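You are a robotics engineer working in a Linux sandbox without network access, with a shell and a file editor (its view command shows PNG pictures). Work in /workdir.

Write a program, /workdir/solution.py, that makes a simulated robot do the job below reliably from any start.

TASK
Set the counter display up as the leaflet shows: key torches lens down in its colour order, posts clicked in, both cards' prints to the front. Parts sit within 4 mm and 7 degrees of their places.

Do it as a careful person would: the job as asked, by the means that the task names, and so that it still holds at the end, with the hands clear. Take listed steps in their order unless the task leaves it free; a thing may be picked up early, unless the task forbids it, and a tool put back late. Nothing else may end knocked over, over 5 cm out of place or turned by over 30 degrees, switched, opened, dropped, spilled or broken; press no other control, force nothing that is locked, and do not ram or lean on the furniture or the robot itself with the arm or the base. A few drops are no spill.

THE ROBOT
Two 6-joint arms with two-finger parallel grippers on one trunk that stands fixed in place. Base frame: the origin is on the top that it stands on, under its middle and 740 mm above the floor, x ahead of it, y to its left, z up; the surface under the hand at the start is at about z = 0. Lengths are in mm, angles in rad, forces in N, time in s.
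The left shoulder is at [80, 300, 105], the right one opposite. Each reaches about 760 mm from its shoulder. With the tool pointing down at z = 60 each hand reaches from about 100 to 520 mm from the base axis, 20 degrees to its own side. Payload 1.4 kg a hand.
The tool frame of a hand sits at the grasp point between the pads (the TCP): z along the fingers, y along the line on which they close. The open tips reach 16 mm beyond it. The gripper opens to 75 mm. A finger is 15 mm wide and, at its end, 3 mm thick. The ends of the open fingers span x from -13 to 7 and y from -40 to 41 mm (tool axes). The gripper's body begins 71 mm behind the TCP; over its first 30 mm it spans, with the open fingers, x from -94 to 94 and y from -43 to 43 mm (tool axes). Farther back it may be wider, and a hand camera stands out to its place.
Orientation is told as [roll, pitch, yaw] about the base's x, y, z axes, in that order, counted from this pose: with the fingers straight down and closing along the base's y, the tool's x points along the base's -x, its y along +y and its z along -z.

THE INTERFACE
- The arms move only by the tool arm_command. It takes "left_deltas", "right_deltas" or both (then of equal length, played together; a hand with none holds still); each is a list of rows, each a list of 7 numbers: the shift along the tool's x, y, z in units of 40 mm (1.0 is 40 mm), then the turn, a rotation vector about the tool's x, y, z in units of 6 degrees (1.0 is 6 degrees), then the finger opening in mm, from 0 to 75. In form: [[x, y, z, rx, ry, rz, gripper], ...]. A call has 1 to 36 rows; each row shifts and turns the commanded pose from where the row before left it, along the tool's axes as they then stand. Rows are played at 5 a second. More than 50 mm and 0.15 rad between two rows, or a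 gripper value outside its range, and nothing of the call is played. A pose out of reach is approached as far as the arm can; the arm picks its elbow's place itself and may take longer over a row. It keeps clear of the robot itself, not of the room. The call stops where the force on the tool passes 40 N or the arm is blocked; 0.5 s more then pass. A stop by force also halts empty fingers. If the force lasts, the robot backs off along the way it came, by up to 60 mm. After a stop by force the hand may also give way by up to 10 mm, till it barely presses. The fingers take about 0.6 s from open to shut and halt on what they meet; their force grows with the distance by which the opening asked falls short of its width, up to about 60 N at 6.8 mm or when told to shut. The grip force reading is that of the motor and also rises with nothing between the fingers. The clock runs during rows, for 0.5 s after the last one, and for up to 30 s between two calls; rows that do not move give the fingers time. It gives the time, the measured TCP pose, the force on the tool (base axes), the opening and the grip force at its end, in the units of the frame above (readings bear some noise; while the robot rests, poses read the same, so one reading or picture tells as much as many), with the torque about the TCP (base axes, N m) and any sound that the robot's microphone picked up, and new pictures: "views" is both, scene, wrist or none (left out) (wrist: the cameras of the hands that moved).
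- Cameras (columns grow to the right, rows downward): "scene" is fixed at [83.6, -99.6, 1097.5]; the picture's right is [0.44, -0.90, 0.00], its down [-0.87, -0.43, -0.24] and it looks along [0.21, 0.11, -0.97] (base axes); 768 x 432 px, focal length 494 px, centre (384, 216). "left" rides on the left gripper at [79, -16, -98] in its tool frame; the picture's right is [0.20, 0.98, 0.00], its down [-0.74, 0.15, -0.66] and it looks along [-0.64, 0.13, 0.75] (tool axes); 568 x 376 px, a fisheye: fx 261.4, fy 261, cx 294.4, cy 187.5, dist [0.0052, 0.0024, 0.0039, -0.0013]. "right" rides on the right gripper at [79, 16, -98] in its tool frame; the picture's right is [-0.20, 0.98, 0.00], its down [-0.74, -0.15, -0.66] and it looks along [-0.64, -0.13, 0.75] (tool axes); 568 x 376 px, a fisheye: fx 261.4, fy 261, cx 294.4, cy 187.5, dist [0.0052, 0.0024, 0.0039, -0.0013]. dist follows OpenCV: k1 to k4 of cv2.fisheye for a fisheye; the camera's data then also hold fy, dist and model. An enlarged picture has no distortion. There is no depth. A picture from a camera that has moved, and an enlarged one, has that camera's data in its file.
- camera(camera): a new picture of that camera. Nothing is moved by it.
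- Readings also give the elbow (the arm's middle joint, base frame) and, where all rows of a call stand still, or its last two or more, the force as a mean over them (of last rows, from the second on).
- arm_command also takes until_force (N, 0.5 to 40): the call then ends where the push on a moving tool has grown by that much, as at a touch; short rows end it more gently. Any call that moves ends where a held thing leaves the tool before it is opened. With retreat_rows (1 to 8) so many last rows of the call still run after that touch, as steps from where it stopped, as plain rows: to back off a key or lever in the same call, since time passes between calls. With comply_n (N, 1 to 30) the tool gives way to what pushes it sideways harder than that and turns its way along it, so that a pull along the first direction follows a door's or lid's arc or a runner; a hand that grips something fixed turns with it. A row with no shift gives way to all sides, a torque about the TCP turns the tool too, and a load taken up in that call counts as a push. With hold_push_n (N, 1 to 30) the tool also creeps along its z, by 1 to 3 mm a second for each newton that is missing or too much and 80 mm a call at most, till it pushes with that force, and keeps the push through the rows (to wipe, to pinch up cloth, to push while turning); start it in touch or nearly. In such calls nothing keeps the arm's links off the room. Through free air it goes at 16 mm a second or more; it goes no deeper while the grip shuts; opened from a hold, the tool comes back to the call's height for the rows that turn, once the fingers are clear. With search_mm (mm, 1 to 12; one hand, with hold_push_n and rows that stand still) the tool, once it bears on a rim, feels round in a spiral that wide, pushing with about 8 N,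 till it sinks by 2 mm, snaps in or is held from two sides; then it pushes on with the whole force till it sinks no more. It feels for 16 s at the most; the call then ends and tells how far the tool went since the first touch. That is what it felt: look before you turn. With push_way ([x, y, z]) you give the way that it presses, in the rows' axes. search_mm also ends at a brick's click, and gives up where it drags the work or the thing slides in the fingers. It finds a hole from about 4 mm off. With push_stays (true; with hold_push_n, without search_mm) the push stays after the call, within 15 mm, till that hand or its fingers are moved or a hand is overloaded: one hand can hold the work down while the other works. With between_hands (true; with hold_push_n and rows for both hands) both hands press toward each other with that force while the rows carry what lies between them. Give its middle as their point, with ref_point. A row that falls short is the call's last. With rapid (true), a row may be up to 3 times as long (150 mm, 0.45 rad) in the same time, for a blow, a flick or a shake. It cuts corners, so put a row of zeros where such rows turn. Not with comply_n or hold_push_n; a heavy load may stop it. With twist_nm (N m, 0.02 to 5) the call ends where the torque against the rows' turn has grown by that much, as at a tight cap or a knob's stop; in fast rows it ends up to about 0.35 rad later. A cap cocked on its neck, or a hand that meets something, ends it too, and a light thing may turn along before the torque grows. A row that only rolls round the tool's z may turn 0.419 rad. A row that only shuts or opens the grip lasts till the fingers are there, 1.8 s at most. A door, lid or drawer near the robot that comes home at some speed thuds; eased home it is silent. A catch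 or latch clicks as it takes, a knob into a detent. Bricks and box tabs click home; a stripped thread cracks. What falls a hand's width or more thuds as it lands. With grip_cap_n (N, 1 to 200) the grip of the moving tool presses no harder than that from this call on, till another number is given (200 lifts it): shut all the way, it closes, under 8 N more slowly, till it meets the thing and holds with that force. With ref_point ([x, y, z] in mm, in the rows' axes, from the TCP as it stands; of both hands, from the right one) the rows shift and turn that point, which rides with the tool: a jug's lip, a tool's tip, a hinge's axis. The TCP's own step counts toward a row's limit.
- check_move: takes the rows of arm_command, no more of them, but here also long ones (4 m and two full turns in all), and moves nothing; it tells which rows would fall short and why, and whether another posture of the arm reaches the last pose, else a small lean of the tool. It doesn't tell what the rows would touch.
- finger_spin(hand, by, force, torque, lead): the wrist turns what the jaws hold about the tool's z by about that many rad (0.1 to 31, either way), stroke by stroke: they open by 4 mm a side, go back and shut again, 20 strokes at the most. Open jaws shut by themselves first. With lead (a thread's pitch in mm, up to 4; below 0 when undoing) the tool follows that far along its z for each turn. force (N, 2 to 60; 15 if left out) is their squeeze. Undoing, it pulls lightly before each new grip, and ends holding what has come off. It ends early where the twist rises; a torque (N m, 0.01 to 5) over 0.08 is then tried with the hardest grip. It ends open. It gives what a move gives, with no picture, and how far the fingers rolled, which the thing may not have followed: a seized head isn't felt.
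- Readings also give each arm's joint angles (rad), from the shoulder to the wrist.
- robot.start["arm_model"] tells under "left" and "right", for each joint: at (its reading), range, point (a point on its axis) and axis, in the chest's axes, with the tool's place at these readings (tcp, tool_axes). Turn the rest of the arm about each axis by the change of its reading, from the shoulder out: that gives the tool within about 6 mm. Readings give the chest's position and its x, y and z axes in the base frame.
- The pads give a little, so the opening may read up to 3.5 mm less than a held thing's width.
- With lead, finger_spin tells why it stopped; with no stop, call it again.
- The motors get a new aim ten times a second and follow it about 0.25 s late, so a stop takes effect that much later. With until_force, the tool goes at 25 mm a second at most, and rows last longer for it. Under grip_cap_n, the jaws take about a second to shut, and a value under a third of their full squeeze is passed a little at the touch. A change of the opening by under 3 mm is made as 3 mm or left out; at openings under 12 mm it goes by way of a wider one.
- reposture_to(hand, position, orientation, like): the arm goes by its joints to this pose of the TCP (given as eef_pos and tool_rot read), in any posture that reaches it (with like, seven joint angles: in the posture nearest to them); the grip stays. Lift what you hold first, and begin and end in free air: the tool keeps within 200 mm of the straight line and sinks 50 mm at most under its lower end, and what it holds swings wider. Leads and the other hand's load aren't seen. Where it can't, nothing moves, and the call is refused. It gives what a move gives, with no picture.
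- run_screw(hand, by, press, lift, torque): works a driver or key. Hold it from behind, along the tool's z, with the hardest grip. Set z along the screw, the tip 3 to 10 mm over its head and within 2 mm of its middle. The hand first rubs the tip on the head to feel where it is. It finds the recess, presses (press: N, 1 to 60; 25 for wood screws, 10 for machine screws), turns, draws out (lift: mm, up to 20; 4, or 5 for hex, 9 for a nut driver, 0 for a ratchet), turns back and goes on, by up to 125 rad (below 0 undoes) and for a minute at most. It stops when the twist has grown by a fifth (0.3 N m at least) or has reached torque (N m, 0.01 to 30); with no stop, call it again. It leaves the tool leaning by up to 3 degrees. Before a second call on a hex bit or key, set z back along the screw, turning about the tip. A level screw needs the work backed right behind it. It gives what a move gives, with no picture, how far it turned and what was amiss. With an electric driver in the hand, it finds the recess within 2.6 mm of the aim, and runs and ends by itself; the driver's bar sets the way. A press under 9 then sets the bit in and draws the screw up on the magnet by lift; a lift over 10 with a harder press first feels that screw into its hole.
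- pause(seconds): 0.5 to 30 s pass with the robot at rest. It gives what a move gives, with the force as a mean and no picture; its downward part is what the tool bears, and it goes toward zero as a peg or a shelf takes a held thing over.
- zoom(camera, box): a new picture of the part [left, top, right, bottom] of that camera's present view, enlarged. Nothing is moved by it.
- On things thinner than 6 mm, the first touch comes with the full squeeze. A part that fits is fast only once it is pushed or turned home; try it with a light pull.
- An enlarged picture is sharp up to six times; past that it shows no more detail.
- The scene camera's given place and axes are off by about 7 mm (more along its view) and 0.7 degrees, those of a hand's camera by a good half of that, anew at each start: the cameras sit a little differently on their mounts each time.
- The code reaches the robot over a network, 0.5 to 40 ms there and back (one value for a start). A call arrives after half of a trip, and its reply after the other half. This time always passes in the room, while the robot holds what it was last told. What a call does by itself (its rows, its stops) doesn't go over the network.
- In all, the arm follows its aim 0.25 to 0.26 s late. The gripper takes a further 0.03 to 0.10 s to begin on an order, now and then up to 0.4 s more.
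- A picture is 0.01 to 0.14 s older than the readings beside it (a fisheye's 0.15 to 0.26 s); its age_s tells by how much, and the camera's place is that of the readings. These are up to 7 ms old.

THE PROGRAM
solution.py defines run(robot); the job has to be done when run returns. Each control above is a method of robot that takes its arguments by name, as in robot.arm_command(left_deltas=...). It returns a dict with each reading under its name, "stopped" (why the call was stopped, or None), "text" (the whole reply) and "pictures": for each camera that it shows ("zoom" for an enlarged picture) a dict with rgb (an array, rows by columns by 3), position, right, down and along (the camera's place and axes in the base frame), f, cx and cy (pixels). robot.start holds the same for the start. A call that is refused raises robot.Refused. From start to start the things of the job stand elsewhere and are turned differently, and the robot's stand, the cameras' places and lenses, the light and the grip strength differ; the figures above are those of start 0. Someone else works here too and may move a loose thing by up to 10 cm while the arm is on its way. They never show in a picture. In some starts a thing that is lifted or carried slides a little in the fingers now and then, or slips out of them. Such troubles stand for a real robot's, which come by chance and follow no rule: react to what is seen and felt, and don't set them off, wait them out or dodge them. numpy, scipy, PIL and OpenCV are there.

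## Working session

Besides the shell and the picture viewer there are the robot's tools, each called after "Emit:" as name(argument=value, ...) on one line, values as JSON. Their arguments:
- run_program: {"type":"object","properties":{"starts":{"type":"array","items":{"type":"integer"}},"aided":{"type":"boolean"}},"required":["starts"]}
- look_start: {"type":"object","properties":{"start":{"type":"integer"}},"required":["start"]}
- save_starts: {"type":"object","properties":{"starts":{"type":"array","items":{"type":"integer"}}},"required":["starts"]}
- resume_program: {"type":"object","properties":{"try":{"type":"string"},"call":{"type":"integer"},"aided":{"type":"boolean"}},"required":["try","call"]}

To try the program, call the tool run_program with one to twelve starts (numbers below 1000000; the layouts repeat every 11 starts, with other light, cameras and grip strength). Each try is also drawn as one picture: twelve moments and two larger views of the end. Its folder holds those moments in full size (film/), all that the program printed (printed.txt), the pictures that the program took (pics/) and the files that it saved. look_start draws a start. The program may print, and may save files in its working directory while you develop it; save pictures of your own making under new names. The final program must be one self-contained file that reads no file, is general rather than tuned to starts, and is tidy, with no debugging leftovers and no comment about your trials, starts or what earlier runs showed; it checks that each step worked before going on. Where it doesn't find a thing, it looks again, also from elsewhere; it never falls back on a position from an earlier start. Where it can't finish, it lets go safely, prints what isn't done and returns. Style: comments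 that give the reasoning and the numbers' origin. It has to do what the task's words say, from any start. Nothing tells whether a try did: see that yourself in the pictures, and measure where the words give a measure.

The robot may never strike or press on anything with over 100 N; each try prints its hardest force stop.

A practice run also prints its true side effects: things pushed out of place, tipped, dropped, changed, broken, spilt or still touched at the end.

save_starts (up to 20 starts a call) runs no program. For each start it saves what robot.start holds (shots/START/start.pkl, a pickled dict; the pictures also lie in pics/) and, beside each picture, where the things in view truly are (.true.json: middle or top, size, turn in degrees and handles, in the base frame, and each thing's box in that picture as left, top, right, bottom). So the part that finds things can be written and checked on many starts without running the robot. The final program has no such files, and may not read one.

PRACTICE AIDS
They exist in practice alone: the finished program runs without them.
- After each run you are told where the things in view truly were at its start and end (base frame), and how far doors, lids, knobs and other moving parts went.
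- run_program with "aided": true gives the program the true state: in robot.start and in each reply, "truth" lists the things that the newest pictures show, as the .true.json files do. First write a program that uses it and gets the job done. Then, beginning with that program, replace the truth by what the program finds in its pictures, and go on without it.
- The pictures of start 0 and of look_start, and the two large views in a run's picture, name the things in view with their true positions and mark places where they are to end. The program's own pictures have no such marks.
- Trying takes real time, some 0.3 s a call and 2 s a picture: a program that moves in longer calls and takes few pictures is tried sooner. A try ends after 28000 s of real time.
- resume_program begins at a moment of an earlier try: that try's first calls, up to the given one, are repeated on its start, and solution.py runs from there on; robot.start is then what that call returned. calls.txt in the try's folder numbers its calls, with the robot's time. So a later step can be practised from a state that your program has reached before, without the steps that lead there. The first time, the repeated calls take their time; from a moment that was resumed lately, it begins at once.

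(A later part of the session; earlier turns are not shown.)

```bash
cd /workdir; cat src/d_parts.py src/e_fit.py
```

```text
# ----------------------------------------------------------------------------
# The parts. All sizes were measured by fitting these shapes to close pictures. Each has its origin in the
# middle of its underside, x to the right and y to the back as it stands in the display.
# ----------------------------------------------------------------------------
COLOURS = {"table": (135, 155, 168), "navy": (70, 76, 100), "black": (62, 62, 60), "white": (215, 212, 200),
           "grey": (135, 135, 133), "red": (200, 55, 50), "yellow": (220, 178, 45), "green": (70, 170, 80),
           "purple": (150, 95, 190), "blue": (45, 75, 150), "print": (175, 172, 160)}
TORCH_COLOURS = ("red", "yellow", "green", "purple")
HALF_TURN = turn(z=np.pi)
BASE_TOP, RACK_TOP, POST_LENGTH, GROOVE_FOOT, CUP_DEPTH, CAP_DEPTH = 10.0, 6.0, 155.0, 85.0, 15.0, 8.0
CUPS = (-72, -24, 24, 72)
LEAFLET_LEAN = turn(x=-31.2 * DEG)
LEAFLET_DISCS = apply(LEAFLET_LEAN, [(x, 0, z) for z in (55.1, 31.3) for x in (66, 89.2, 112.4, 135.2)])


def plate(hx, hy, radius, top, y=0.0):
    arc = radius * np.array([(np.cos(a) - 1, np.sin(a) - 1) for a in np.linspace(0, np.pi / 2, 5)]) + [hx, hy]
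    return [(sx * u, y + sy * v, z) for u, v in arc for sx, sy, z in box((1, -1), (1, -1), (0, top))]


def wall(thickness, foot, top, lead):
    """The section of a wall round a seat, from the inside out, with its chamfered lead-in."""
    return [(0, foot), (thickness, foot), (thickness, top), (lead, top), (0, top - 1.15 * lead)]


def collar(x, y, hx, hy, section):
    """Four walls round a seat with the inner half sizes hx and hy."""
    outer = section[1][0]
    return ([[(x + e * (hx + outer), y + s * (hy + u), z) for u, z in section for e in (1, -1)] for s in (1, -1)]
            + [[(x + s * (hx + u), y + e * hy, z) for u, z in section for e in (1, -1)] for s in (1, -1)])


def cup(x, foot, sides=20):
    # The polygon is a little wider than the circle, so that it has the same mean radius.
    angles, wider = np.linspace(0, 2 * np.pi, sides + 1), 1 + (np.pi / sides) ** 2 / 3
    return [[(x + wider * (13.63 + u) * np.cos(a), wider * (13.63 + u) * np.sin(a), z)
             for u, z in wall(3.37, foot, foot + CUP_DEPTH, 1.6) for a in pair] for pair in zip(angles, angles[1:])]


def oval(hx, front, back, z, power=2.0, sides=20):
    """A level section; a power over 2 makes it squarer than an ellipse."""
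    angles = np.arange(sides) * 2 * np.pi / sides
    c, s = np.cos(angles), np.sin(angles)
    r = (np.abs(c) ** power + np.abs(s) ** power) ** (-1 / power)
    return np.c_[hx * r * c, (back + front) / 2 + (back - front) / 2 * r * s, np.full(sides, z)]


def painted(solids, colour):
    return [Piece(corners, colour) for corners in solids]


def outline_of(blocks, colour):
    """A rough shape from blocks."""
    return Shape([Piece(apply(T, np.array(plate(hx, hy, r, 2 * hz)) - [0, 0, hz]), colour) for T, (hx, hy, hz, r) in blocks])


def pinches(at, closing, approach, width, depth, leans, cost=0.0, room=8.0):
    """Grasps (tool pose, width, opening, cost) that take a spot depth mm behind the fingertips.

    A positive lean tilts the hand toward its camera. The finger is a wedge whose middle runs 20 degrees off
    the tool's z, so a lean near that centres it on the spot and gives the camera its best view."""
    pad = shift(*(-FINGER_BACK * depth - (1, 0, TIP)))
    return [(from_axes(sign * np.array(closing), approach, np.array(at, float)) @ turn(y=-lean * DEG) @ pad,
             width, min(width + 2 * room, 75), cost + ((lean - 15) / (35 if lean > 15 else 25)) ** 2)
            for sign in (1, -1) for lean in leans]


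def level(angle):
    return np.array([np.cos(angle * DEG), np.sin(angle * DEG), 0])


def lying(shape, *turns):
    """The poses in which a shape rests on the table after these turns."""
    return [moved(T, -Z * apply(T, shape.corners)[:, 2].min()) for T in turns]


class Kind:
    """One sort of part: how it looks, what room it takes, how it rests and how it may be taken."""

    def __init__(self, name, shape, blocks, rests=(np.eye(4),), grasps=(), squeeze=25, twins=(np.eye(4),), signs=None):
        self.name, self.shape, self.blocks, self.rests = name, shape, blocks, rests
        self.grasps, self.squeeze, self.twins = list(grasps), squeeze, twins
        # It is sought by the colours in signs and by a rough shape. It most likely rests in the first way.
        self.oddness = [0.0] + [0.2 if T[2, 2] ** 2 > 0.9 else 0.1 for T in rests[1:]]
        self.yaws = (0, 360)
        colour = shape.pieces[0].colour
        self.signs = signs or (("white", "grey") if colour in ("white", "grey") else (colour,))
        self.sketch = shape if len(shape.pieces) < 12 else outline_of(blocks, colour)
        # Points along the blocks' edges, for the room that it needs while it is carried.
        points = []
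        for T, size in blocks:
            for k in range(3):
                spans = [(-h, h) for h in size[:3]]
                spans[k] = np.linspace(-size[k], size[k], 2 + int(size[k] / 15))
                points.append(apply(T, box(*spans)))
        self.points = np.unique(np.vstack(points).round(3), axis=0)


LEANS = (-45, -30, -15, 0, 12, 24, 36, 48, 60)
ALL_LEANS = range(-60, 121, 15)
ON_SIDES = (turn(x=np.pi / 2), turn(x=-np.pi / 2))
BOTH_WAYS = (np.eye(4), HALF_TURN)


def base_kind():
    solids = [plate(116, 72, 6, BASE_TOP)] + collar(0, -63.2, 40.6, 2, wall(3.7, BASE_TOP, 19.6, 1.5))
    blocks = [block((-116, 116), (-72, 72), (0, BASE_TOP), 6), block((-44.3, 44.3), (-68.9, -57.5), (0, 19.6))]
    for y in (20.9, -29.1):
        solids += collar(0, y, 96.65, 20.63, wall(3.2, BASE_TOP, 14.7, 1.2))
    for x in (-100, 100):
        solids += collar(x, 59.05, 9.2, 7.2, wall(3.6, BASE_TOP, 30, 1.5))
        blocks += [block((x - 12.8, x + 12.8), (48.2, 69.9), (0, 30)), block((0.966 * x, x), (-53, 44.7), (0, 14.7))]
    blocks += [block((-100, 100), ys, (0, 14.7)) for ys in ((-53, -49.7), (-8.5, 0.3), (41.5, 44.7))]
    # It is too wide for the hand; the two ribs between its pockets run over its centre of mass.
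    grasps = pinches((0, -4.1, 13.4), Y, -Z, 8.8, 1.5, (0, 8, 16), room=9)
    return Kind("base", Shape(painted(solids, "navy")), blocks, grasps=grasps, squeeze=60)


def step_kind(name, height):
    deck = height - CUP_DEPTH
    shape = Shape(painted([box((-96, 96), (-20, 20), (0, deck))] + [p for x in CUPS for p in cup(x, deck)], "white"))
    blocks = [block((-96, 96), (-20, 20), (0, deck))] + [block((x - 17, x + 17), (-17, 17), (deck, height), 17) for x in CUPS]
    grasps = pinches((0, 0, max(deck - 10, 5)), Y, -Z, 40, 8 if deck > 15 else 1.5, LEANS, room=6)
    for x, angle in itertools.product(CUPS[1:3], range(0, 180, 30)):
        grasps += pinches((x, 0, height - 5), level(angle), -Z, 34, 6, LEANS, 0.5 + deck / 30, room=4.5)
    for side in (Y, -Y):  # for a step that lies on its side
        grasps += pinches((0, 0, deck / 2) + 8 * side, Z, -side, deck, 8, LEANS, 2, room=6)
    grasps += pinches((0, 0, deck / 2), Y, Z, 40, 8, LEANS, 2, room=6)
    return Kind(name, shape, blocks, lying(shape, np.eye(4), *ON_SIDES, turn(x=np.pi)), grasps, 35, BOTH_WAYS)


def torch_kind(colour):
    """Its z runs from the lens to the tail, and its white crank lies toward -y."""
    head = [oval(r, -r, r, z) for r, z in ((12.9, 0), (12.65, 7), (12.3, 14), (10.35, 22))]
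    body = [oval(*s, 2.2) for s in ((9.6, -10, 10.5, 22), (9.7, -13.8, 14.6, 26), (10.6, -15.2, 17, 31), (11.6, -15.6, 17.9, 38),
                                    (11.4, -15.8, 17.7, 45), (10.45, -15.1, 16.5, 51), (8.85, -12, 14.1, 56),
                                    (6.7, -8.1, 10.7, 59.5), (3.3, -1.8, 5.8, 62.4))]
    rim = oval(6.6, -19.2, 18.3, 0, 3.4)[:, :2]
    crank = [(k * x - 0.4 - 0.02 * z, y, 40.5 + m * z) for x, z in rim
             for k, y, m in ((1, -13.4, 1), (0.86, -17.2 + 1.6 * max(0, z / 18.5) ** 2 - 0.02 * z, 0.9))]
    lens = [Piece(np.vstack([oval(r, -r, r, z) for z in (front, 1)]), name) for r, front, name in ((10.4, -0.04, "grey"), (8.95, -0.08, "white"))]
    shape = Shape(painted([np.vstack(head), np.vstack(body)], colour) + [Piece(crank, "white")] + lens, True)
    blocks = [block((-12.8, 12.8), (-12.8, 12.8), (0, 23), 12.8), block((-11.5, 11.5), (-15, 18), (25, 56), 10.5),
              block((-7, 7), (-10, 13), (56, 62.5), 6), block((-5, 5), (-18, -12), (22, 50), 3), block((-4, 4), (-16.4, -12), (50, 59), 2)]
    # It lies on its head's rim and its body, rolled 15 degrees toward the crank.
    rests = [shift(z=12.8) @ turn(y=93 * DEG) @ turn(z=roll * DEG) for roll in (165, 15)] + [np.eye(4)]
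    # The flats of the body are for setting it in; the head is for picking it up. Neither touches the crank or
    # the switch beside the neck.
    grasps = [(T, w, o, cost + 3 * (T[1, 0] > 0)) for T, w, o, cost in pinches((0, 0, 42), X, -Z, 23, 10, (0, 15, 25, 35, 50))]
    for angle in (-30, -15, 0, 15, 30, 150, 165, 180, 195, 210):
        grasps += pinches((0, 0, 8), level(angle + 90), -level(angle), 25.3, 7.5, LEANS)
    # Close to an arm's foot the camera may bar these; then it is drawn out by its belly or by its two ends.
    for angle in (-15, 0, 15, 165, 180, 195):
        grasps += pinches((0, 0, 42), level(angle + 90), -level(angle), 35, 4, LEANS, 2.5)
        grasps += pinches((0, 1, 31.2), Z, -level(angle), 62.4, 3, LEANS, 4)
    return Kind(colour + " torch", shape, blocks, rests, grasps, 20)


def post_kind():
    top = POST_LENGTH
    lips = [[(x * hx, s * y, z) for x in (1, -1) for hx, y, z in (
        (9, 2.1, GROOVE_FOOT), (9, 7, GROOVE_FOOT), (9, 7, top - 3), (9, 2.1, top - 3), (8, 6, top), (8, 3.65, top))] for s in (1, -1)]
    web = [(x * hx, s * 2.1, z) for x in (1, -1) for s in (1, -1) for hx, z in ((3.1, GROOVE_FOOT), (3.1, top - 3.2), (1.55, top))]
    shape = Shape(painted([box((-9, 9), (-7, 7), (0, GROOVE_FOOT)), web] + lips, "white"))
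    grasps = []
    for closing, across, width in ((X, Y, 18), (Y, X, 14)):
        # From a lean of 36 degrees on, the post's foot is out of the camera's view.
        for leans, cost in ((LEANS[:6], 0), (LEANS[6:] + (75,), 1.5)):
            grasps += pinches((0, 0, top - 16), closing, -Z, width, 10, leans, cost)
        for side in (across, -across):
            grasps += pinches((0, 0, 85), closing, side, width, 3.5, LEANS, 2)
    return Kind("post", shape, [block((-9, 9), (-7, 7), (0, top))],
                lying(shape, np.eye(4), ON_SIDES[0], turn(y=np.pi / 2)), grasps, 40, BOTH_WAYS)


def card_kind(name, hx, height, prints):
    """A card with the patches of its print, (colour, corners), on the side toward -y."""
    face = [(s * x, z) for s in (1, -1) for x, z in ((hx - 2, 0), (hx, 2), (hx, height))]
    pieces = [Piece([(x, y, z) for x, z in face for y in (-1.5, 1.5)], "white")]
    pieces += [Piece([(x, y, z) for x, z in corners for y in (-1.52 - 0.01 * k, -1.4)], colour)
               for k, (colour, corners) in enumerate(prints)]
    shape = Shape(pieces)
    depth = height / 10
    grasps = pinches((0, 0, height - depth), Y, -Z, 3, depth, range(-60, 61, 10), room=7)
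    for side in (Y, -Y):  # for a card that lies flat
        grasps += pinches((0, 0, height / 2) + 0.3 * side, Z, -side, height, 0.5, (0,), 4, room=6)
    return Kind(name, shape, [block((-hx, hx), (-1.5, 1.5), (0, height))], lying(shape, *ON_SIDES), grasps, 20,
                signs=["white", "grey"] + [colour for colour, _ in prints])


def cap_kind():
    shape = Shape([Piece([(a * x, b * y, z) for a in (1, -1) for b in (1, -1)
                          for x, y, z in ((12, 10, 0), (12, 10, 13), (8, 6, 16))], "navy")])
    grasps = []
    for closing, width in ((X, 24), (Y, 20)):
        grasps += pinches((0, 0, 8), closing, -Z, width, 4, range(-45, 226, 15))
    rests = lying(shape, np.eye(4), ON_SIDES[0], turn(y=np.pi / 2), turn(x=np.pi))
    return Kind("cap", shape, [block((-12, 12), (-10, 10), (0, 16))], rests, grasps, 20, BOTH_WAYS)


def rack_kind():
    """The holder in which the posts and cards stand at first; its origin is under the price card."""
    solids, blocks = [plate(124, 44, 3, RACK_TOP, 26)], [block((-124, 124), (-18, 70), (0, RACK_TOP))]
    grasps = []
    for x, y, hx, hy, top in ((-100, 0, 9.8, 7.8, 26), (100, 0, 9.8, 7.8, 26), (0, 0, 40.8, 2.1, 16), (0, 52, 97.2, 2.1, 20)):
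        solids += collar(x, y, hx, hy, wall(3.2, RACK_TOP, top, 1.2))
        blocks.append(block((x - hx - 3.2, x + hx + 3.2), (y - hy - 3.2, y + hy + 3.2), (0, top)))
        if x:
            grasps += pinches((x, 0, 18), X, -Z, 26, 6, LEANS) + pinches((x, 0, 18), Y, -Z, 22, 6, LEANS)
    return Kind("rack", Shape(painted(solids, "grey")), blocks, grasps=grasps, squeeze=60)


def patch(xs, zs):
    return list(itertools.product(xs, zs))


def leaflet_kind():
    """A leaning board. Its panel "FROM ABOVE" is a dark frame round two pale strips, with a disc for each torch."""
    def sheet(xs, zs, layer, colour):
        return Piece(apply(LEAFLET_LEAN, box(xs, (-0.05 * layer, 1), zs)), colour)

    panel = [sheet((45.4, 155.7), (10.3, 78.8), 1, "navy")] + [sheet((55, 146), zs, 2, "print") for zs in ((22.5, 40), (46.5, 64))]
    kind = Kind("leaflet", Shape([sheet((-211.5, 211.5), (0, 300), 0, "white")] + panel),
                placed(LEAFLET_LEAN, [block((-214, 214), (-2, 150), (0, 303))]), signs=("navy", "black") + TORCH_COLOURS)
    kind.sketch = Shape([sheet((33, 168), (2, 86), 0, "white")] + panel)
    kind.yaws = (-130, -49)  # it faces the robot
    return kind


BASE, RACK, POST, CAP, LEAFLET = base_kind(), rack_kind(), post_kind(), cap_kind(), leaflet_kind()
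LOW_STEP, TALL_STEP = step_kind("low step", 23), step_kind("tall step", 47)
TORCHES = {colour: torch_kind(colour) for colour in TORCH_COLOURS}
HEADER = card_kind("header card", 96.5, 60, [("blue", patch((-96, 96), (0.6, 59.4))), ("white", oval(12, 16.7, 43.3, 0)[:, :2] - (77, 0)),
                                             ("white", patch((-70, -56.5), (21.5, 38.5))),
                                             ("yellow", patch([-56.5], (23.2, 36.8)) + patch([96], (1.5, 58.5)))])
PRICE = card_kind("price card", 40, 34, [("red", patch((-39.4, 39.4), (0.6, 33.2))), ("white", oval(24, 11.5, 30.8, 0, 6, 32)[:, :2])])
FINGER_SHAPES = [Shape(painted([finger_points(pair, 100) * [1, side, 1] for pair in zip(FINGER[:, 0], FINGER[1:, 0])], "black"))
                 for side in (1, -1)]
WRIST_SHAPE = outline_of([block(*PALM), block((-77, -11), (-33, 33), (-166, -100), 33)], "black")
CAMERA_SHAPES = {side: Shape(painted([box((68, 108), (y - 18, y + 18), (-132, -92)),
                                      np.vstack([box([75], (y - 9, y + 9), (-128, -108)), box([-15], (-9, 9), (-135, -110))])], "black"))
                 for side, y in (("left", -16), ("right", 16))}
LINK_SHAPES = {k: Shape([Piece(np.vstack([box(*[(v - 0.9 * r, v + 0.9 * r) for v in ball]) for *ball, r in balls]), "black")])
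               for k, balls in LINK_BALLS.items()}
< truncated lines 246-293 >
... in enumerate(things):
            T, shape = thing.pose, thing.shape
            seen = apply(inv(C) @ T, shape.corners)
            # A camera does not see its own housing.
            if seen[:, 2].max() < 1 or norm(seen, axis=1).min() < 30:
                continue
            uv = seen[:, :2] / np.maximum(seen[:, 2:], 0.01) * self.f + self.centre
            near = np.flatnonzero(((pixels >= uv.min(0)) & (pixels <= uv.max(0))).all(1))
            if not len(near):
                continue
            low, high = np.minimum.reduceat(uv, shape.first), np.maximum.reduceat(uv, shape.first)
            u, v = pixels[near].T
            within = (u >= low[:, :1]) & (u <= high[:, :1]) & (v >= low[:, 1:]) & (v <= high[:, 1:])
            eye, local = apply(inv(T), C[:3, 3]), rays[near] @ T[:3, :3]
            for p in np.flatnonzero(within.any(1)):
                piece, k = shape.pieces[p], np.flatnonzero(within[p])
                slope = local[k] @ piece.planes[:, :3].T + 1e-12
                t = -(piece.planes[:, :3] @ eye + piece.planes[:, 3]) / slope
                enters = np.where(slope < 0, t, -np.inf)
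                first, k = enters.max(1), near[k]
                hit = (first < np.where(slope > 0, t, np.inf).min(1)) & (first > 0) & (first < depth[k])
                k = k[hit]
                depth[k], owner[k], colour[k] = first[hit], i, NAMES.index(piece.colour)
                normal[k] = piece.planes[enters[hit].argmax(1), :3] @ T[:3, :3].T
        return depth, owner, normal, colour


class View(Eye):
    """An enlarged picture, which has no distortion, and all that may show in it."""

    def __init__(self, picture, camera, scene, tint=0.0):
        # The centre is told from the picture's corner, pixels are counted from their middle.
        super().__init__(camera, picture["f"], np.array([picture["cx"], picture["cy"]]) - 0.5)
        self.rgb, self.scene, self.tint = picture["rgb"], scene, tint
        self.size = np.array(self.rgb.shape[1::-1])
        # In logarithms an edge on the dark base counts as much as one on a white step.
        self.log = np.log(cv2.GaussianBlur(self.rgb.astype(np.float32), (0, 0), 0.7) + 12)

    def holds(self, pixels, margin=0):
        return ((pixels >= margin) & (pixels <= self.size - 1 - margin)).all(-1)

    def sample(self, pixels):
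        p = pixels.astype(np.float32)
        return cv2.remap(self.log, p[..., 0], p[..., 1], cv2.INTER_LINEAR, borderMode=cv2.BORDER_REPLICATE)


class Marks:
    """Points on the edges of a thing that a view should show, with the contrast expected across each."""

    def __init__(self, view, thing, outline=False, count=300):
        self.view, self.thing = view, thing
        shape, T = thing.shape, thing.pose
        facing = shape.faces[..., :3] @ apply(inv(T), view.camera.pose[:3, 3]) + shape.faces[..., 3] > 0
        sharp = (shape.faces[:, 0, :3] * shape.faces[:, 1, :3]).sum(1) < np.cos(24 * DEG)
        edges = shape.edges[(facing[:, 0] != facing[:, 1]) | (facing[:, 0] & sharp)]
        ends = view.pixels(apply(T, shape.corners))[edges]
        length = np.minimum(norm(ends[:, 1] - ends[:, 0], axis=1), 2000)
        along = np.cumsum(length)
        at = np.arange(1.0, length.sum(), max(2.0, length.sum() / (20 * count)))
        k = np.searchsorted(along, at)
        edges, t = edges[k], ((along[k] - at) / length[k])[:, None]
        across = unit(ends[k, 1] - ends[k, 0])[:, ::-1] * [1, -1]
        points = shape.corners[edges[:, 0]] * t + shape.corners[edges[:, 1]] * (1 - t)
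        depth = apply(inv(view.camera.pose) @ T, points)[:, 2]
        uv = view.pixels(apply(T, points))
        k = np.flatnonzero(view.holds(uv, 4) & (depth > 20))
        k = k[::max(1, len(k) // (3 * count))]
        # An edge shows where the two rays beside it meet different surfaces and nothing lies before it.
        scene = [thing] + [other for other in view.scene if other is not thing]
        beside = np.vstack([uv[k] - 0.4 * across[k], uv[k] + 0.4 * across[k]])
        (d0, d1), (o0, o1), (n0, n1), (c0, c1) = (np.split(a, 2) for a in view.cast(beside, scene))
        limit = depth[k] * (1 - 3 / view.f) - 0.4
        shows = ((d0 > limit) & ((d1 > limit) & (o0 == 0) | (o1 == 0))) | ((d1 > limit) & (o0 == 0))
        crease = ((n0 * n1).sum(1) < np.cos(24 * DEG)) & (not (outline or shape.smooth))
        keep = np.flatnonzero(shows & ((c0 != c1) | crease))
        keep = keep[::max(1, round(len(keep) / count))]
        # Light comes from above: an upright face is about two thirds as bright as a level one.
        contrast, k = (LOG_COLOURS[c1] - LOG_COLOURS[c0] + 0.4 * (n1[:, 2:] - n0[:, 2:]))[keep], k[keep]
        # Shadows upset the brightness, so it is left aside where the hue changes enough.
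        brightness = contrast.mean(1, keepdims=True)
        hue = contrast - brightness
        self.contrast = hue + brightness / (1 + (norm(hue, axis=1, keepdims=True) / 0.35) ** 4)
        # A weak contrast, like that of white and the table, may turn round in the hand's shadow.
        self.signed = (norm(hue, axis=1) > 0.3) | (norm(self.contrast, axis=1) > 0.6)
        self.crease = (c0 == c1)[keep, None]
        self.points, self.across, self.scale = points[k], across[k], depth[k] / view.f
        self.target, self.weight = uv[k], np.zeros(len(k))
        # Points that alone fix some motion, like the few on a post's end, have more say than those on a long edge.
        size = norm(np.ptp(shape.box, axis=0)) / 2
        J = self.misses()[1] * self.scale[:, None] @ twist_map(T @ shift(*shape.centre)) / np.repeat([1, size], 3)
        leverage = (J @ inv(J.T @ J + np.eye(6)) * J).sum(1)
        self.say = 0.4 + 0.6 * len(k) * leverage / (leverage.sum() + 1e-9)

    def __len__(self):
        return len(self.points)

    def search(self, reach):
        """Finds the picture's edge for each point, within reach (mm) across the model's edge."""
        view = self.view
        uv = view.pixels(apply(self.thing.pose, self.points))
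        reach = np.clip(reach / self.scale, 2.0, 90)[:, None]
        steps = np.arange(-np.ceil(reach.max()) - 2, np.ceil(reach.max()) + 2.1, 0.5)
        line = uv[:, None] + steps[:, None] * self.across[:, None]
        side = self.across[:, None, ::-1] * [1, -1]
        profile = sum(view.sample(line + s * side) for s in (-1.5, 0, 1.5)) / 3
        rise, steps = profile[:, 4:] - profile[:, :-4], steps[2:-2]
        expected = norm(self.contrast, axis=1, keepdims=True)
        strength = np.where(self.signed[:, None], (rise * unit(self.contrast)[:, None]).sum(2), norm(rise, axis=2))
        # In the hand's shadow a crease is faint, and either face may be the brighter one.
        strength = np.maximum(strength, 0.5 * self.crease * norm(rise, axis=2))
        # Contrast beyond what is expected earns nothing, so a foreign edge nearby does not win by it.
        score = np.minimum(strength, 0.5 * np.maximum(expected, 0.4)) * np.exp(-(steps / reach) ** 2)
        peak = (strength >= np.roll(strength, 1, 1)) & (strength > np.roll(strength, -1, 1))
        score *= peak & (np.abs(steps) <= reach) & view.holds(line[:, 2:-2], 1)
        best, i = np.clip(score.argmax(1), 1, len(steps) - 2), np.arange(len(uv))
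        a, b, c = strength[i, best - 1], strength[i, best], strength[i, best + 1]
        offset = steps[best] + np.clip(0.25 * (c - a) / np.maximum(2 * b - a - c, 1e-6), -0.3, 0.3)
        self.target = uv + offset[:, None] * self.across
        grain = np.minimum(3 / np.exp(profile[i, best + 2].mean(1)), 0.04)
        self.weight = (score[i, best] > 0) * np.clip((b - grain - 0.08 * (expected * ~self.crease)[:, 0]) / (2 * grain), 0, 1)

    def projection(self):
        """The points' pixels, and how those move with a twist of the thing (points x 2 x 6)."""
        C, points = self.view.camera.pose, apply(self.thing.pose, self.points)
        c = apply(inv(C), points)
        xy = c[:, :2] / c[:, 2:]
        g = (C[:3, :2].T - xy[:, :, None] * C[:3, 2]) * self.view.f / c[:, 2:, None]
        return xy * self.view.f + self.view.centre, np.concatenate([g, np.cross(points[:, None], g)], 2)

    def misses(self):
        uv, J = self.projection()
        return ((uv - self.target) * self.across).sum(1), (J * self.across[:, :, None]).sum(1)

    def equations(self, width):
        """The normal equations for the twist; points more than width (mm) off their edge count little."""
        miss, J = self.misses()
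        w = self.weight / (1 + (miss / (0.4 + width / self.scale)) ** 2) ** 2
        # A point is good to half a pixel and 0.25 mm, but neighbours err alike: all count as 25 at the most.
        w *= np.minimum(1, 25 * self.say / len(self)) / (0.25 + (0.25 / self.scale) ** 2)
        return J.T @ (J * w[:, None]), J.T @ (w * miss)

    def agreement(self):
        """For each point: does it lie on an edge of the picture?"""
        return (self.weight > 0.3) & (np.abs(self.misses()[0]) < 0.8 + (0.7 if self.thing.shape.smooth else 0.4) / self.scale)


class Fit:
    """The belief's errors that bring some things onto a view's edges. The belief takes them only on accept."""

    def __init__(self, view, things, covariance):
        self.view, self.things, self.P = view, things, covariance
        self.belief = view.camera.belief
        self.start = self.x = self.belief.x.copy()
        self.marks, self.match, self.surprise = [], 0.0, 0.0

    def mark(self, outline, count):
        self.marks = [m for m in (Marks(self.view, thing, outline, count) for thing in self.things) if len(m) > 5]
        # A part in its seat, beside others of its colour, may show little but its creases.
        if outline and sum(map(len, self.marks)) < 30:
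            return self.mark(False, count)
        if self.marks:
            self.A = np.vstack([m.thing.twists() - self.view.camera.twists() for m in self.marks])
        return bool(self.marks)

    def gathered(self, name):
        return np.concatenate([getattr(m, name) for m in self.marks])

    def update(self, P):
        """The Kalman step from the start, under the covariance P: new errors, new covariance's loss, gain."""
        PA = P @ self.A.T
        S = self.A @ PA
        K = inv(np.eye(len(S)) + self.H @ S)
        return self.start + PA @ (K @ self.pull), (PA, K), self.pull @ S @ K @ self.pull

    def refine(self, x, reaches, count=300):
        """Wide searches use only edges between colours, which cannot be mistaken for a rib beside them."""
        self.belief.x, self.match = x.copy(), 0.0
        for reach in reaches:
            if not self.mark(reach > 1.6, count):
                break
            for widths in ((0.6, 0.3), (0.3, 0.2)):
                for m in self.marks:
                    m.search(reach)
                for width in widths:
                    H, g = zip(*[m.equations(width * reach) for m in self.marks])
                    self.H = block_diag(*H)
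                    self.pull = self.H @ self.A @ (self.belief.x - self.start) - np.concatenate(g)
                    self.belief.x, (_, K), _ = self.update(self.P)
        else:
            hits = np.concatenate([m.agreement() for m in self.marks])
            across, say = self.gathered("across"), self.gathered("say")
            # A long part that has slid along itself still meets its long edges, so the worst direction counts.
            missed = np.linalg.eigvals(inv(across.T @ across + 5 * np.eye(2)) @ across[~hits].T @ across[~hits]).real.max()
            self.match = min(say @ hits / (len(hits) + 6), 1.1 - missed)
            self.surprise = (K @ self.pull) @ self.A @ (self.belief.x - self.start)
        self.x, self.belief.x = self.belief.x, self.start.copy()
        return self.worth

    @property
    def worth(self):
        return self.match - 0.004 * self.surprise

    def seek(self, tries=4):
        """Tries a grid over what the covariance allows, and refines the best few of its points."""
        if not self.mark(True, 120):
            return self
        uv, J = zip(*[m.projection() for m in self.marks])
        uv, scale = np.vstack(uv), self.gathered("scale")
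        root = np.linalg.cholesky(self.P + np.diag(1e-6 * np.diag(self.P) + 1e-14))
        J = np.concatenate([j @ a for j, a in zip(J, np.split(self.A @ root, len(J)))])
        # Only a few mixtures of the errors move the picture much; the grid runs along those.
        _, size, modes = np.linalg.svd((J * scale[:, None, None]).reshape(-1, len(root)), full_matrices=False)
        size, modes = np.maximum(size[:6] / np.sqrt(len(uv)), 1e-6), modes[:6]
        pitch = max(1.5, 1.5 * np.median(scale))
        while np.prod(2 * np.floor(2.6 * size / pitch) + 1) > 20000:
            pitch *= 1.1
        grid = np.array(list(itertools.product(*[np.arange(-(2.6 * s // pitch), 2.6 * s // pitch + 1) * pitch / s for s in size])))
        grid, J = grid[norm(grid, axis=1) < 3], J @ modes.T
        less = max(1.0, 0.4 * pitch / np.median(scale))
        small = cv2.resize(self.view.log, None, fx=1 / less, fy=1 / less, interpolation=cv2.INTER_AREA)
        slope = np.concatenate(np.gradient(cv2.GaussianBlur(small, (0, 0), 1.5), axis=(1, 0)), 2) * 1.5 * np.sqrt(2 * np.pi)
        slope = np.pad(slope, ((1, 1), (1, 1), (0, 0)))
        contrast, across, say, signed = map(self.gathered, ("contrast", "across", "say", "signed"))
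        want = contrast / np.maximum(0.6 * (contrast ** 2).sum(1, keepdims=True), 0.05)
        want = (across[:, :, None] * want[:, None]).reshape(-1, 6).astype(np.float32)
        score = -0.004 * (grid ** 2).sum(1)
        for part in np.array_split(np.arange(len(grid)), 1 + len(grid) // 1000):
            at = ((uv + np.tensordot(grid[part], J, (1, 2)) + 0.5) / less + 1).astype(int)
            seen = slope[at[..., 1].clip(0, len(slope) - 1), at[..., 0].clip(0, slope.shape[1] - 1)]
            met = np.einsum("gpc,pc->gp", seen, want)
            score[part] += np.where(signed, met, np.abs(met)).clip(-0.3, 1) @ say / len(say)
        reaches = [r for r in (2 * pitch, pitch) if r > 2.5] + [2.5, 1.5, 0.8]
        best = (self.refine(self.start, reaches, 150), self.x)
        for _ in range(tries):
            if best[0] > 0.88 or not np.isfinite(score.max()):
                break
            step = grid[score.argmax()]
            score[norm((grid - step) * size, axis=1) < 2.1 * pitch] = -np.inf
            worth = self.refine(self.start + root @ (step @ modes), reaches, 150)
            if worth > best[0]:
                best = (worth, self.x)
        self.refine(best[1], (1.2, 0.7))
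        return self

    def accept(self):
        """Keeps the result. Things are taken to have stayed put unless the picture speaks against it."""
        belief = self.belief
        stayed = self.update(self.P)[2] - self.update(belief.P)[2] < 16
        P = belief.P if stayed else self.P
        belief.x, (PA, K), _ = self.update(P)
        P = P - PA @ K @ self.H @ PA.T
        belief.P = (P + P.T) / 2
        return stayed
```

```bash
cd /workdir; cat src/f_find.py src/g_hand.py
```

```text
# ----------------------------------------------------------------------------
# Finding things by their colours
# ----------------------------------------------------------------------------
def likeness():
    """How well a colour that is seen (column) bears out the one expected (row); the last is "hidden"."""
    table = np.pad(2 * np.eye(len(NAMES), dtype=np.float32) - 1, (0, 1))
    for a, b, worth in (("white", "grey", 0.9), ("navy", "black", 0.5), ("navy", "blue", 0.3), ("grey", "black", -0.3)):
        table[NAMES.index(a), NAMES.index(b)] = table[NAMES.index(b), NAMES.index(a)] = worth
    # Purple in the shade reads as navy, and a gloss on any colour as white or as the table's.
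    table[NAMES.index("purple"), NAMES.index("navy")] = 0.3
    table[[NAMES.index(name) for name in TORCH_COLOURS], NAMES.index("white")] = 0
    # "print" stands for a busy drawing, which may show any colour but the table's.
    table[NAMES.index("print"), 1:-1] = 0.6
    table[NAMES.index("print"), [NAMES.index("navy"), NAMES.index("black")]] = 0
    return table


LIKENESS, HIDDEN = likeness(), len(NAMES)
TABLE_TOP = np.array([(-50, -1000), (690, 1000)])


def pixel_grid(low, high, step):
    return np.stack(np.meshgrid(*[np.arange(a, b + 0.01, step) for a, b in zip(low, high)]), -1)


def tint_of(view):
    """The camera's colour cast, from the bare table: the bluer half of what is not dark where it should lie."""
    pixels = pixel_grid((2, 2), view.size - 3, 6).reshape(-1, 2)
    x, y, _ = view.on_level(pixels, 0).T
    bare = (view.cast(pixels, view.scene)[1] < 0) & (x > 0) & (x < 520) & (y > -450) & (y < 800)
    if bare.sum() < 400:
        return None
    seen = view.sample(pixels[None, bare])[0]
    seen = seen[seen.mean(1) > np.percentile(seen.mean(1), 85) - 0.6]
    seen = seen[np.argsort(seen @ (-2, 1, 1))][len(seen) // 2:]
    return np.median(seen, 0) - LOG_COLOURS[0]


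def colours_at(view, pixels):
    """The nearest of the known colours; light and shade change the brightness, so that counts little."""
    off = (view.sample(pixels) - view.tint)[..., None, :] - LOG_COLOURS[:NAMES.index("print")]
    brightness = off.mean(-1, keepdims=True)
    return (((off - brightness) ** 2).sum(-1) + 0.1 * brightness[..., 0] ** 2).argmin(-1)


def new_colours(view, pixels, without):
    """The colours on a grid of pixels, but for those that show the robot or other known things."""
    others = [body for body in view.scene if body not in without]
    owner = view.cast(pixels.reshape(-1, 2), others)[1].reshape(pixels.shape[:2])
    hidden = ndimage.binary_dilation(owner >= 0) | ~view.holds(pixels)
    return np.where(hidden, HIDDEN, colours_at(view, pixels))


def blobs(view, kind, colours, pixels):
    """Spots on the table where a patch of the kind's colours has about its size."""
    mask = np.isin(colours, [NAMES.index(name) for name in kind.signs])
    labels, count = ndimage.label(ndimage.binary_closing(ndimage.uniform_filter(mask * 1.0, 3) > 0.4, iterations=2))
    sizes = np.sort(np.ptp(kind.sketch.box, axis=0))
    height = apply(kind.rests[0], kind.sketch.centre)[2]
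    spots = []
    for k in range(1, count + 1):
        members = pixels[labels == k]
        spot = view.on_level(members.mean(0), height)
        depth = apply(inv(view.camera.pose), spot)[2]
        area = len(members) * ((pixels[0, 1, 0] - pixels[0, 0, 0]) * depth / view.f) ** 2
        if 0.12 < area / (sizes[1] * sizes[2]) < 3.5 and (spot[:2] > TABLE_TOP[0]).all() and (spot[:2] < TABLE_TOP[1]).all():
            spots.append((area, spot))
    return [spot for _, spot in sorted(spots, key=lambda s: -s[0])]


def resting_poses(view, group, spot, turns=30):
    """Lays the group's rough shape over the colours round a spot, in every rest and turn: (score, pose, oddness), best first."""
    kind, to_first = group[0].kind, inv(group[0].pose)
    parts = [(thing.kind.sketch, to_first @ thing.pose) for thing in group]
    radius = norm(np.vstack([apply(T, shape.box) for shape, T in parts]) - kind.sketch.centre, axis=1).max()
    middle, signs = view.pixels(spot), [NAMES.index(name) for name in kind.signs]
    step = radius * view.f / apply(inv(view.camera.pose), spot)[2] / 18
    seen = new_colours(view, pixel_grid(middle - 31 * step, middle + 31 * step, step), group)
    window = pixel_grid(middle - 21 * step, middle + 21 * step, step)
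    found = [(-1.0, shift(*spot), 0.0)]
    for k, rest in enumerate(kind.rests):
        centre = apply(rest, kind.sketch.centre)
        at = view.on_level(middle, centre[2])
        for yaw in np.arange(*(kind.yaws if k or len(kind.twins) == 1 else (0, 180)), 360 / turns) * DEG:
            pose = on_table(*at[:2], yaw) @ shift(*-centre[:2]) @ rest
            shown = view.cast(window.reshape(-1, 2), [Fixture(shape, pose @ T) for shape, T in parts])[3].reshape(window.shape[:2])
            if np.isin(shown, signs).sum() < 10:
                continue
            # The thing's colours earn where they show, and its own colour costs just outside its outline.
            layers = [(LIKENESS[c][seen], shown == c) for c in np.unique(shown) if c]
            layers.append((-0.7 * np.isin(seen, signs), ndimage.binary_dilation(shown > 0, iterations=2) & (shown == 0)))
            score = sum(cv2.matchTemplate(np.float32(worth), np.float32(where), cv2.TM_CCORR) for worth, where in layers)
            _, best, _, place = cv2.minMaxLoc(score / ((shown > 0).sum() + 5))
            by = view.on_level(middle + (np.array(place) - 10) * step, centre[2]) - at
            found.append((best - kind.oddness[k], moved(pose, by), kind.oddness[k]))
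    return sorted(found, key=lambda f: -f[0])


def colour_match(fit):
    """How well the colours agree where a fit has its things, from -1 to 1; less if most of them is hidden."""
    view, group = fit.view, fit.things
    fit.belief.x = fit.x.copy()
    sketches = [Fixture(thing.kind.sketch, thing.pose) for thing in group]
    uv = view.pixels(np.vstack([apply(sketch.pose, sketch.shape.box) for sketch in sketches]))
    step = np.ptp(uv, axis=0).max() / 50
    pixels = pixel_grid(uv.min(0) - 4 * step, uv.max(0) + 4 * step, step)
    shown = view.cast(pixels.reshape(-1, 2), sketches)[3].reshape(pixels.shape[:2])
    seen = new_colours(view, pixels, group)
    fit.belief.x = fit.start.copy()
    spilt = np.isin(seen, [NAMES.index(name) for name in group[0].kind.signs]) & ndimage.binary_dilation(shown > 0, iterations=3)
    spilt &= ~ndimage.binary_dilation(shown > 0)
    inside = (shown > 0) & (seen != HIDDEN)
    return (LIKENESS[shown, seen][inside].sum() - 0.7 * spilt.sum()) / max(inside.sum(), 0.7 * (shown > 0).sum(), 1)


def recognise(view, group, spot):
    """Settles in a close view whether the group lies near the spot. If so, the belief takes it."""
    thing, belief, trials = group[0], group[0].belief, []
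    poses = resting_poses(view, group, spot)
    for score, pose, oddness in poses:
        alike = [apart(pose @ twin, other)[1] < 28 * DEG for *_, other in trials for twin in thing.kind.twins]
        if score < max(0.2, poses[0][0] - 0.2) or any(alike) or len(trials) == 4:
            continue
        # The edges are sought close to where the colours are, but that tells nothing yet of the camera's place.
        thing.put(pose, spread(100, 0.02, 0.02, 30), NUDGED)
        near = np.zeros_like(belief.P)
        near[thing.part, thing.part] = thing.covariance(spread(2.5 + np.ptp(thing.kind.sketch.box) / 70, 5, 1.5, 5))
        fit = Fit(view, group, belief.P.copy())
        worth = fit.refine(Fit(view, group, near).seek(3).x, (2.5, 1.5, 0.8)) - oddness / 2
        colours = colour_match(fit)
        # In a clear view the right thing meets 0.65 of its edges or more; drawings and other things up to 0.55.
        trials.append((worth + 0.3 * colours + 0.5 * score, worth > 0.62 and colours > 0.3, fit.x, pose))
    _, thing.found, x, pose = max(trials, key=lambda trial: trial[0], default=(0, False, None, None))
    if thing.found:
        thing.put(pose, spread(100, 0.02, 0.02, 30), NUDGED)
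        fit = Fit(view, group, belief.P)
        fit.refine(x, (0.8,))
        fit.accept()
    return thing.found


def colour_order(view, leaflet):
    """The torches' colours in the leaflet's panel, back row first and from the left; None if it can't be read."""
    ring = np.array([level(a) for a in range(0, 360, 20)])[:, (0, 2, 1)] @ LEAFLET_LEAN[:3, :3].T
    points = LEAFLET_DISCS[:, None] + np.vstack([2.5 * ring, 4.5 * ring])
    seen = colours_at(view, view.pixels(apply(leaflet.pose, points)))
    shares = np.array([(seen == NAMES.index(name)).mean(1) for name in TORCH_COLOURS])
    order = [TORCH_COLOURS[k] for k in shares.argmax(0)]
    return order if shares.max(0).min() > 0.25 and sorted(order) == sorted(2 * TORCH_COLOURS) else None
# ----------------------------------------------------------------------------
# Moving a hand
# ----------------------------------------------------------------------------
def pose_in(reply, side):
    T = shift(*reply[side + "_eef_pos"])
    T[:3, :3] = Rotation.from_euler("xyz", reply[side + "_tool_rot"]).as_matrix()
    return T @ POINTING_DOWN


def camera_in(picture):
    T = shift(*picture["position"])
    T[:3, :3] = Rotation.from_matrix(np.array([picture["right"], picture["down"], picture["along"]]).T).as_matrix()
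    return T


def straight(A, B, pace, swing=0.12):
    """Poses from A to B, at most pace mm and swing rad apart."""
    distance, angle = apart(A, B)
    n = int(np.ceil(max(distance / pace, angle / swing, 1)))
    return [between(A, B, (k + 1) / n) for k in range(n)]


def released(width):
    """The opening that lets go: 4 mm a side, less for a card, which has the torches close behind it."""
    return np.minimum(width + np.minimum(width + 2, 8), 75)


class Hand(Arm):
    """An arm with its controls. It keeps the commanded pose, since rows count from there."""

    # A joint comes to rest this far behind its command (rad); measured on stairs of small steps.
    FRICTION = np.array([0.002, 0.0035, 0.002, 0.004, 0.0045, 0.0045])
    # The joints' springs (N m/rad), from the torques read while pressing.
    STIFFNESS = np.array([80, 80, 80, 10, 10, 10])
    # Points whose travel stands for that of the whole hand.
    OUTLIERS = np.array([(0, 0, 0), (90, 0, -100), (-90, 0, -100), (-44, 0, -200)], float)

    def __init__(self, cell, side, start):
        foot = np.add(start["chest position"], start["arm_model"][side]["point"][0])
        super().__init__(cell.belief, side, shift(*foot[:2].round()))
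        self.cell, self.aim, self.ordered = cell, pose_in(start, side), 75.0
        self.droop, self.held_width = np.zeros(6), 0.0
        # Drawn back and raised, the left arm also turned away from the work.
        self.rest = np.array([0.5 if side == "left" else 0.0, -0.65, 1.8, 1.25, 0, 0])
        self.take(start)

    def take(self, reply):
        self.read(pose_in(reply, self.side))
        self.opening = reply[self.side + "_gripper_width"]

    def bodies(self):
        """What the cameras see of the arm; the fingers come first."""
        fingers = [Fixture(shape, shift(y=side * self.opening / 2), self) for side, shape in zip((1, -1), FINGER_SHAPES)]
        return fingers + [Fixture(shape, np.eye(4), self) for shape in (WRIST_SHAPE, CAMERA_SHAPES[self.side])] + [
            Fixture(shape, self.frames()[k]) for k, shape in LINK_SHAPES.items()]

    def load(self):
        return () if self.held is None else apply(self.held.local, self.held.kind.points)

    def grasp(self):
        """The present hold, told like one of a kind's grasps."""
        return inv(self.held.local), self.held_width, released(self.held_width), 0.0

    def emptied(self):
        return self.opening < max(self.held_width - 8, 0.4 * self.held_width)

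    def command(self, poses, opening=None, **options):
        """Plays poses, given as the motors read them. Returns the last reply."""
        self.ordered = self.ordered if opening is None else float(np.clip(opening, 0, 75))
        for first in range(0, len(poses), 36):
            part = poses[first:first + 36]
            steps = [to_vector(inv(a) @ b) for a, b in zip([self.aim] + part, part)]
            rows = [[*map(float, d[:3] / 40), *map(float, d[3:] / (6 * DEG)), self.ordered] for d in steps]
            reply = self.cell.call("arm_command", **{self.side + "_deltas": rows}, **options)
            short = "out of reach" in reply["text"]
            # After a stop, a row that fell short or a call that feels its way, the command is where the tool is.
            gave = reply["stopped"] or short or "hold_push_n" in options
            self.aim = self.reading(self.q) if gave else part[-1]
            if self.held is not None and self.emptied():
                raise Trouble(f"the {self.held.name} has left the {self.side} hand")
            if short or (reply["stopped"] and "until_force" not in options):
                raise Trouble(f"the {self.side} arm stopped short: {reply['stopped'] or 'out of reach'}")
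        return reply

    def jaws(self, opening, squeeze=200):
        """Opens to that width, or shuts with that force."""
        self.command([self.aim] * 2, opening, grip_cap_n=squeeze)

    def aim_at(self, pose):
        """The command under which the tool comes to rest at this true pose, and the posture there."""
        q = self.posture(pose)
        if leeway(q) < -0.02:
            raise NoWay(f"the {self.side} arm cannot reach a pose")
        lead = self.droop + self.FRICTION * np.tanh((q - self.q) / 0.004)
        return self.reading(np.clip(q + lead, LOWEST, HIGHEST)), q

    def glide(self, pose, pace=20.0, free=True, **options):
        """Goes straight to a true pose. In free air, what it misses by goes into the next aim."""
        aim, q = self.aim_at(pose)
        reply = self.command(straight(self.aim, aim, pace), **options)
        if free:
            self.droop = np.clip(self.droop + 0.6 * (q - self.q), -0.06, 0.06)
        return reply

    def press(self, posture, point, force):
        """Commands each joint just so far beyond a posture that the hand presses straight down at a point.
        A command that merely lay lower would also push sideways, enough to tip the display."""
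        levers = [np.cross(T[:3, joint[1]], point - T[:3, 3])[2] / 1000 for T, joint in zip(self.frames_at(posture), JOINTS)]
        aim = self.reading(np.clip(posture + self.droop - force * np.array(levers) / self.STIFFNESS, LOWEST, HIGHEST))
        self.command(straight(self.aim, aim, 8) + [aim] * 2)

    def trace(self, postures):
        """Goes slowly through postures that lie close together."""
        poses = [self.aim]
        for pose in self.reading(np.clip(postures + self.droop, LOWEST, HIGHEST)):
            poses += straight(poses[-1], pose, 15, 0.08)
        self.command(poses[1:])

    def settle(self, pose, near, point=(0, 0, 0), axis=Z, tries=5):
        """Goes to a pose till a point of the tool is that near to its place, and twice as near across an axis."""
        for _ in range(tries):
            miss = apply(self.pose, point) - apply(pose, point)
            along = miss @ axis
            if norm(miss - along * axis) < near and abs(along) < 2 * near and apart(self.pose, pose)[1] < 0.015 * near:
                return
            self.glide(pose)

    def strides(self, a, b):
        """How far the hand goes (mm) between postures."""
        points = [apply(joint_frames(q)[6], self.OUTLIERS) for q in (a, b)]
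        return norm(points[0] - points[1], axis=-1).max(-1)

    def route(self, goal, obstacles, opening, margin=18.0):
        """Postures from here to the goal that keep the margin: the shortest way over a net of trial postures."""
        ends, load = np.array([self.q, goal]), self.load()
        at_ends = self.clearance(ends, obstacles, opening, load=load)

        def spare(q):
            # Close to an end the way needs little more room than the end itself has.
            needed = np.min([0.8 * min(gap, 1.25 * gap) - 1 + 0.2 * self.strides(q, end) for gap, end in zip(at_ends, ends)], 0)
            return np.minimum(self.clearance(q, obstacles, opening, load=load) - np.minimum(needed, margin),
                              leeway(q) - min(leeway(ends).min() - 0.01, 0.03))

        def leg(a, b):
            return np.linspace(a, b, 3 + int(np.abs(b - a) @ (500, 500, 400, 250, 200, 100) / 20))

        if spare(leg(*ends)).min() > 0:
            return ends
        random, tools = self.cell.random, self.frames_at(ends)[6]
        raised = [moved(T, way * d) for T in tools for way in (Z, -T[:3, 2]) for d in (15, 35, 60, 100, 150)]
        raised = self.posture(np.array(raised))
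        for count in (40, 100, 250):
            along = np.clip(random.uniform(-0.3, 1.3, (6 * count, 1)), 0, 1)
            nodes = ends[0] + along * (goal - ends[0]) + random.normal(size=(6 * count, 6)) * random.uniform(0.05, 0.6, (6 * count, 1))
            nodes = np.vstack([raised, nodes])
            nodes = nodes[leeway(nodes) > 0.02]
            nodes = np.vstack([ends, nodes[spare(nodes) > 0][:count]])
            lengths = norm((nodes[:, None] - nodes) * (1, 1, 1, 0.7, 0.7, 0.4), axis=2) + 0.05
            clear = set()
            for _ in range(4 * count):
                total, before = dijkstra(lengths, indices=0, return_predecessors=True)
                if not np.isfinite(total[1]):
                    break
                way = [1]
                while way[0]:
                    way.insert(0, before[way[0]])
                for a, b in zip(way, way[1:]):
                    if (a, b) not in clear and spare(leg(nodes[a], nodes[b])).min() <= 0:
                        lengths[a, b] = lengths[b, a] = np.inf
                        break
                    clear.add((a, b))
                else:
                    return nodes[way]
        raise NoWay(f"no free way for the {self.side} arm")

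    def travel(self, goal, opening=None):
        """Goes to a posture round all that is known, more slowly where there is little room."""
        widest, other = max(opening or 0, self.opening), self.cell.other(self)
        direct = np.linspace(self.q, goal, 20)
        if other.held is None and self.clearance(direct, Obstacles(other.blocks(), -np.inf), widest, load=self.load()).min() < 22:
            if np.abs(other.q - other.rest).max() > 0.1 and goal is not self.rest:
                other.park()
        obstacles = self.cell.obstacles(self, transit=True)
        way, poses = self.route(goal, obstacles, widest), []
        for a, b in zip(way, way[1:]):
            q = np.linspace(a, b, 60)
            tools = self.reading(q)
            pace = np.clip(self.clearance(q[1:], obstacles, widest, load=self.load()) + 10, 15, 45)
            swing = Rotation.from_matrix(np.swapaxes(tools[1:, :3, :3], 1, 2) @ tools[:-1, :3, :3]).magnitude()
            rows = np.maximum.reduce([self.strides(q[1:], q[:-1]) / pace, swing / 0.13, np.full(59, np.abs(b - a).max() / 59 / 0.16)])
            rows = np.r_[0, np.cumsum(rows)] + 1e-9 * np.arange(60)
            # Half a row at each end of a leg eases the start and keeps the late arm from cutting the corner.
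            at = np.linspace(0, rows[-1], 2 * int(np.ceil(rows[-1])) + 1)
            t = np.interp(np.r_[at[1::2], rows[-1]], rows, np.linspace(0, 1, 60))
            poses += list(self.reading(a + t[:, None] * (b - a)))
        self.command(straight(self.aim, poses[0], 20) + poses[1:], opening)
        self.droop = np.clip(goal - self.q - self.FRICTION * np.tanh((goal - way[-2]) / 0.004), -0.06, 0.06) * 0.7

    def park(self):
        self.travel(self.rest)

    def rise(self):
        """From the start straight up over the posts' height; the wrist gets that high only when it leans."""
        self.glide(shift(*self.pose[:2, 3], 210) @ turn(z=self.q[0]) @ turn(y=-20 * DEG) @ POINTING_DOWN)

    def way_out(self, tool, opening, obstacles):
        """The freest straight way (a vector) on which the open fingers come to a grasp or leave it."""
        ways = [way * length for length in (50, 28) for way in (tool[:3, :3] @ FINGER_BACK, Z, -tool[:3, 2], unit(Z - tool[:3, 2]))]
        worths = []
        for way in ways:
            q = self.posture(moved(tool, np.outer(np.linspace(0.15, 1, 7), way)))
            spare = leeway(q).min()
            gaps = self.clearance(q, obstacles, opening, True) if spare > 0.01 else np.full(7, -100)
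            worths.append(min(gaps.min(), 3) * 2 + min(gaps[-1], 25) / 5 + min(spare, 0.1) * 30 + norm(way) / 25)
        if max(worths) < -50:
            raise NoWay(f"the {self.side} arm has no way in or out")
        return ways[np.argmax(worths)]
```

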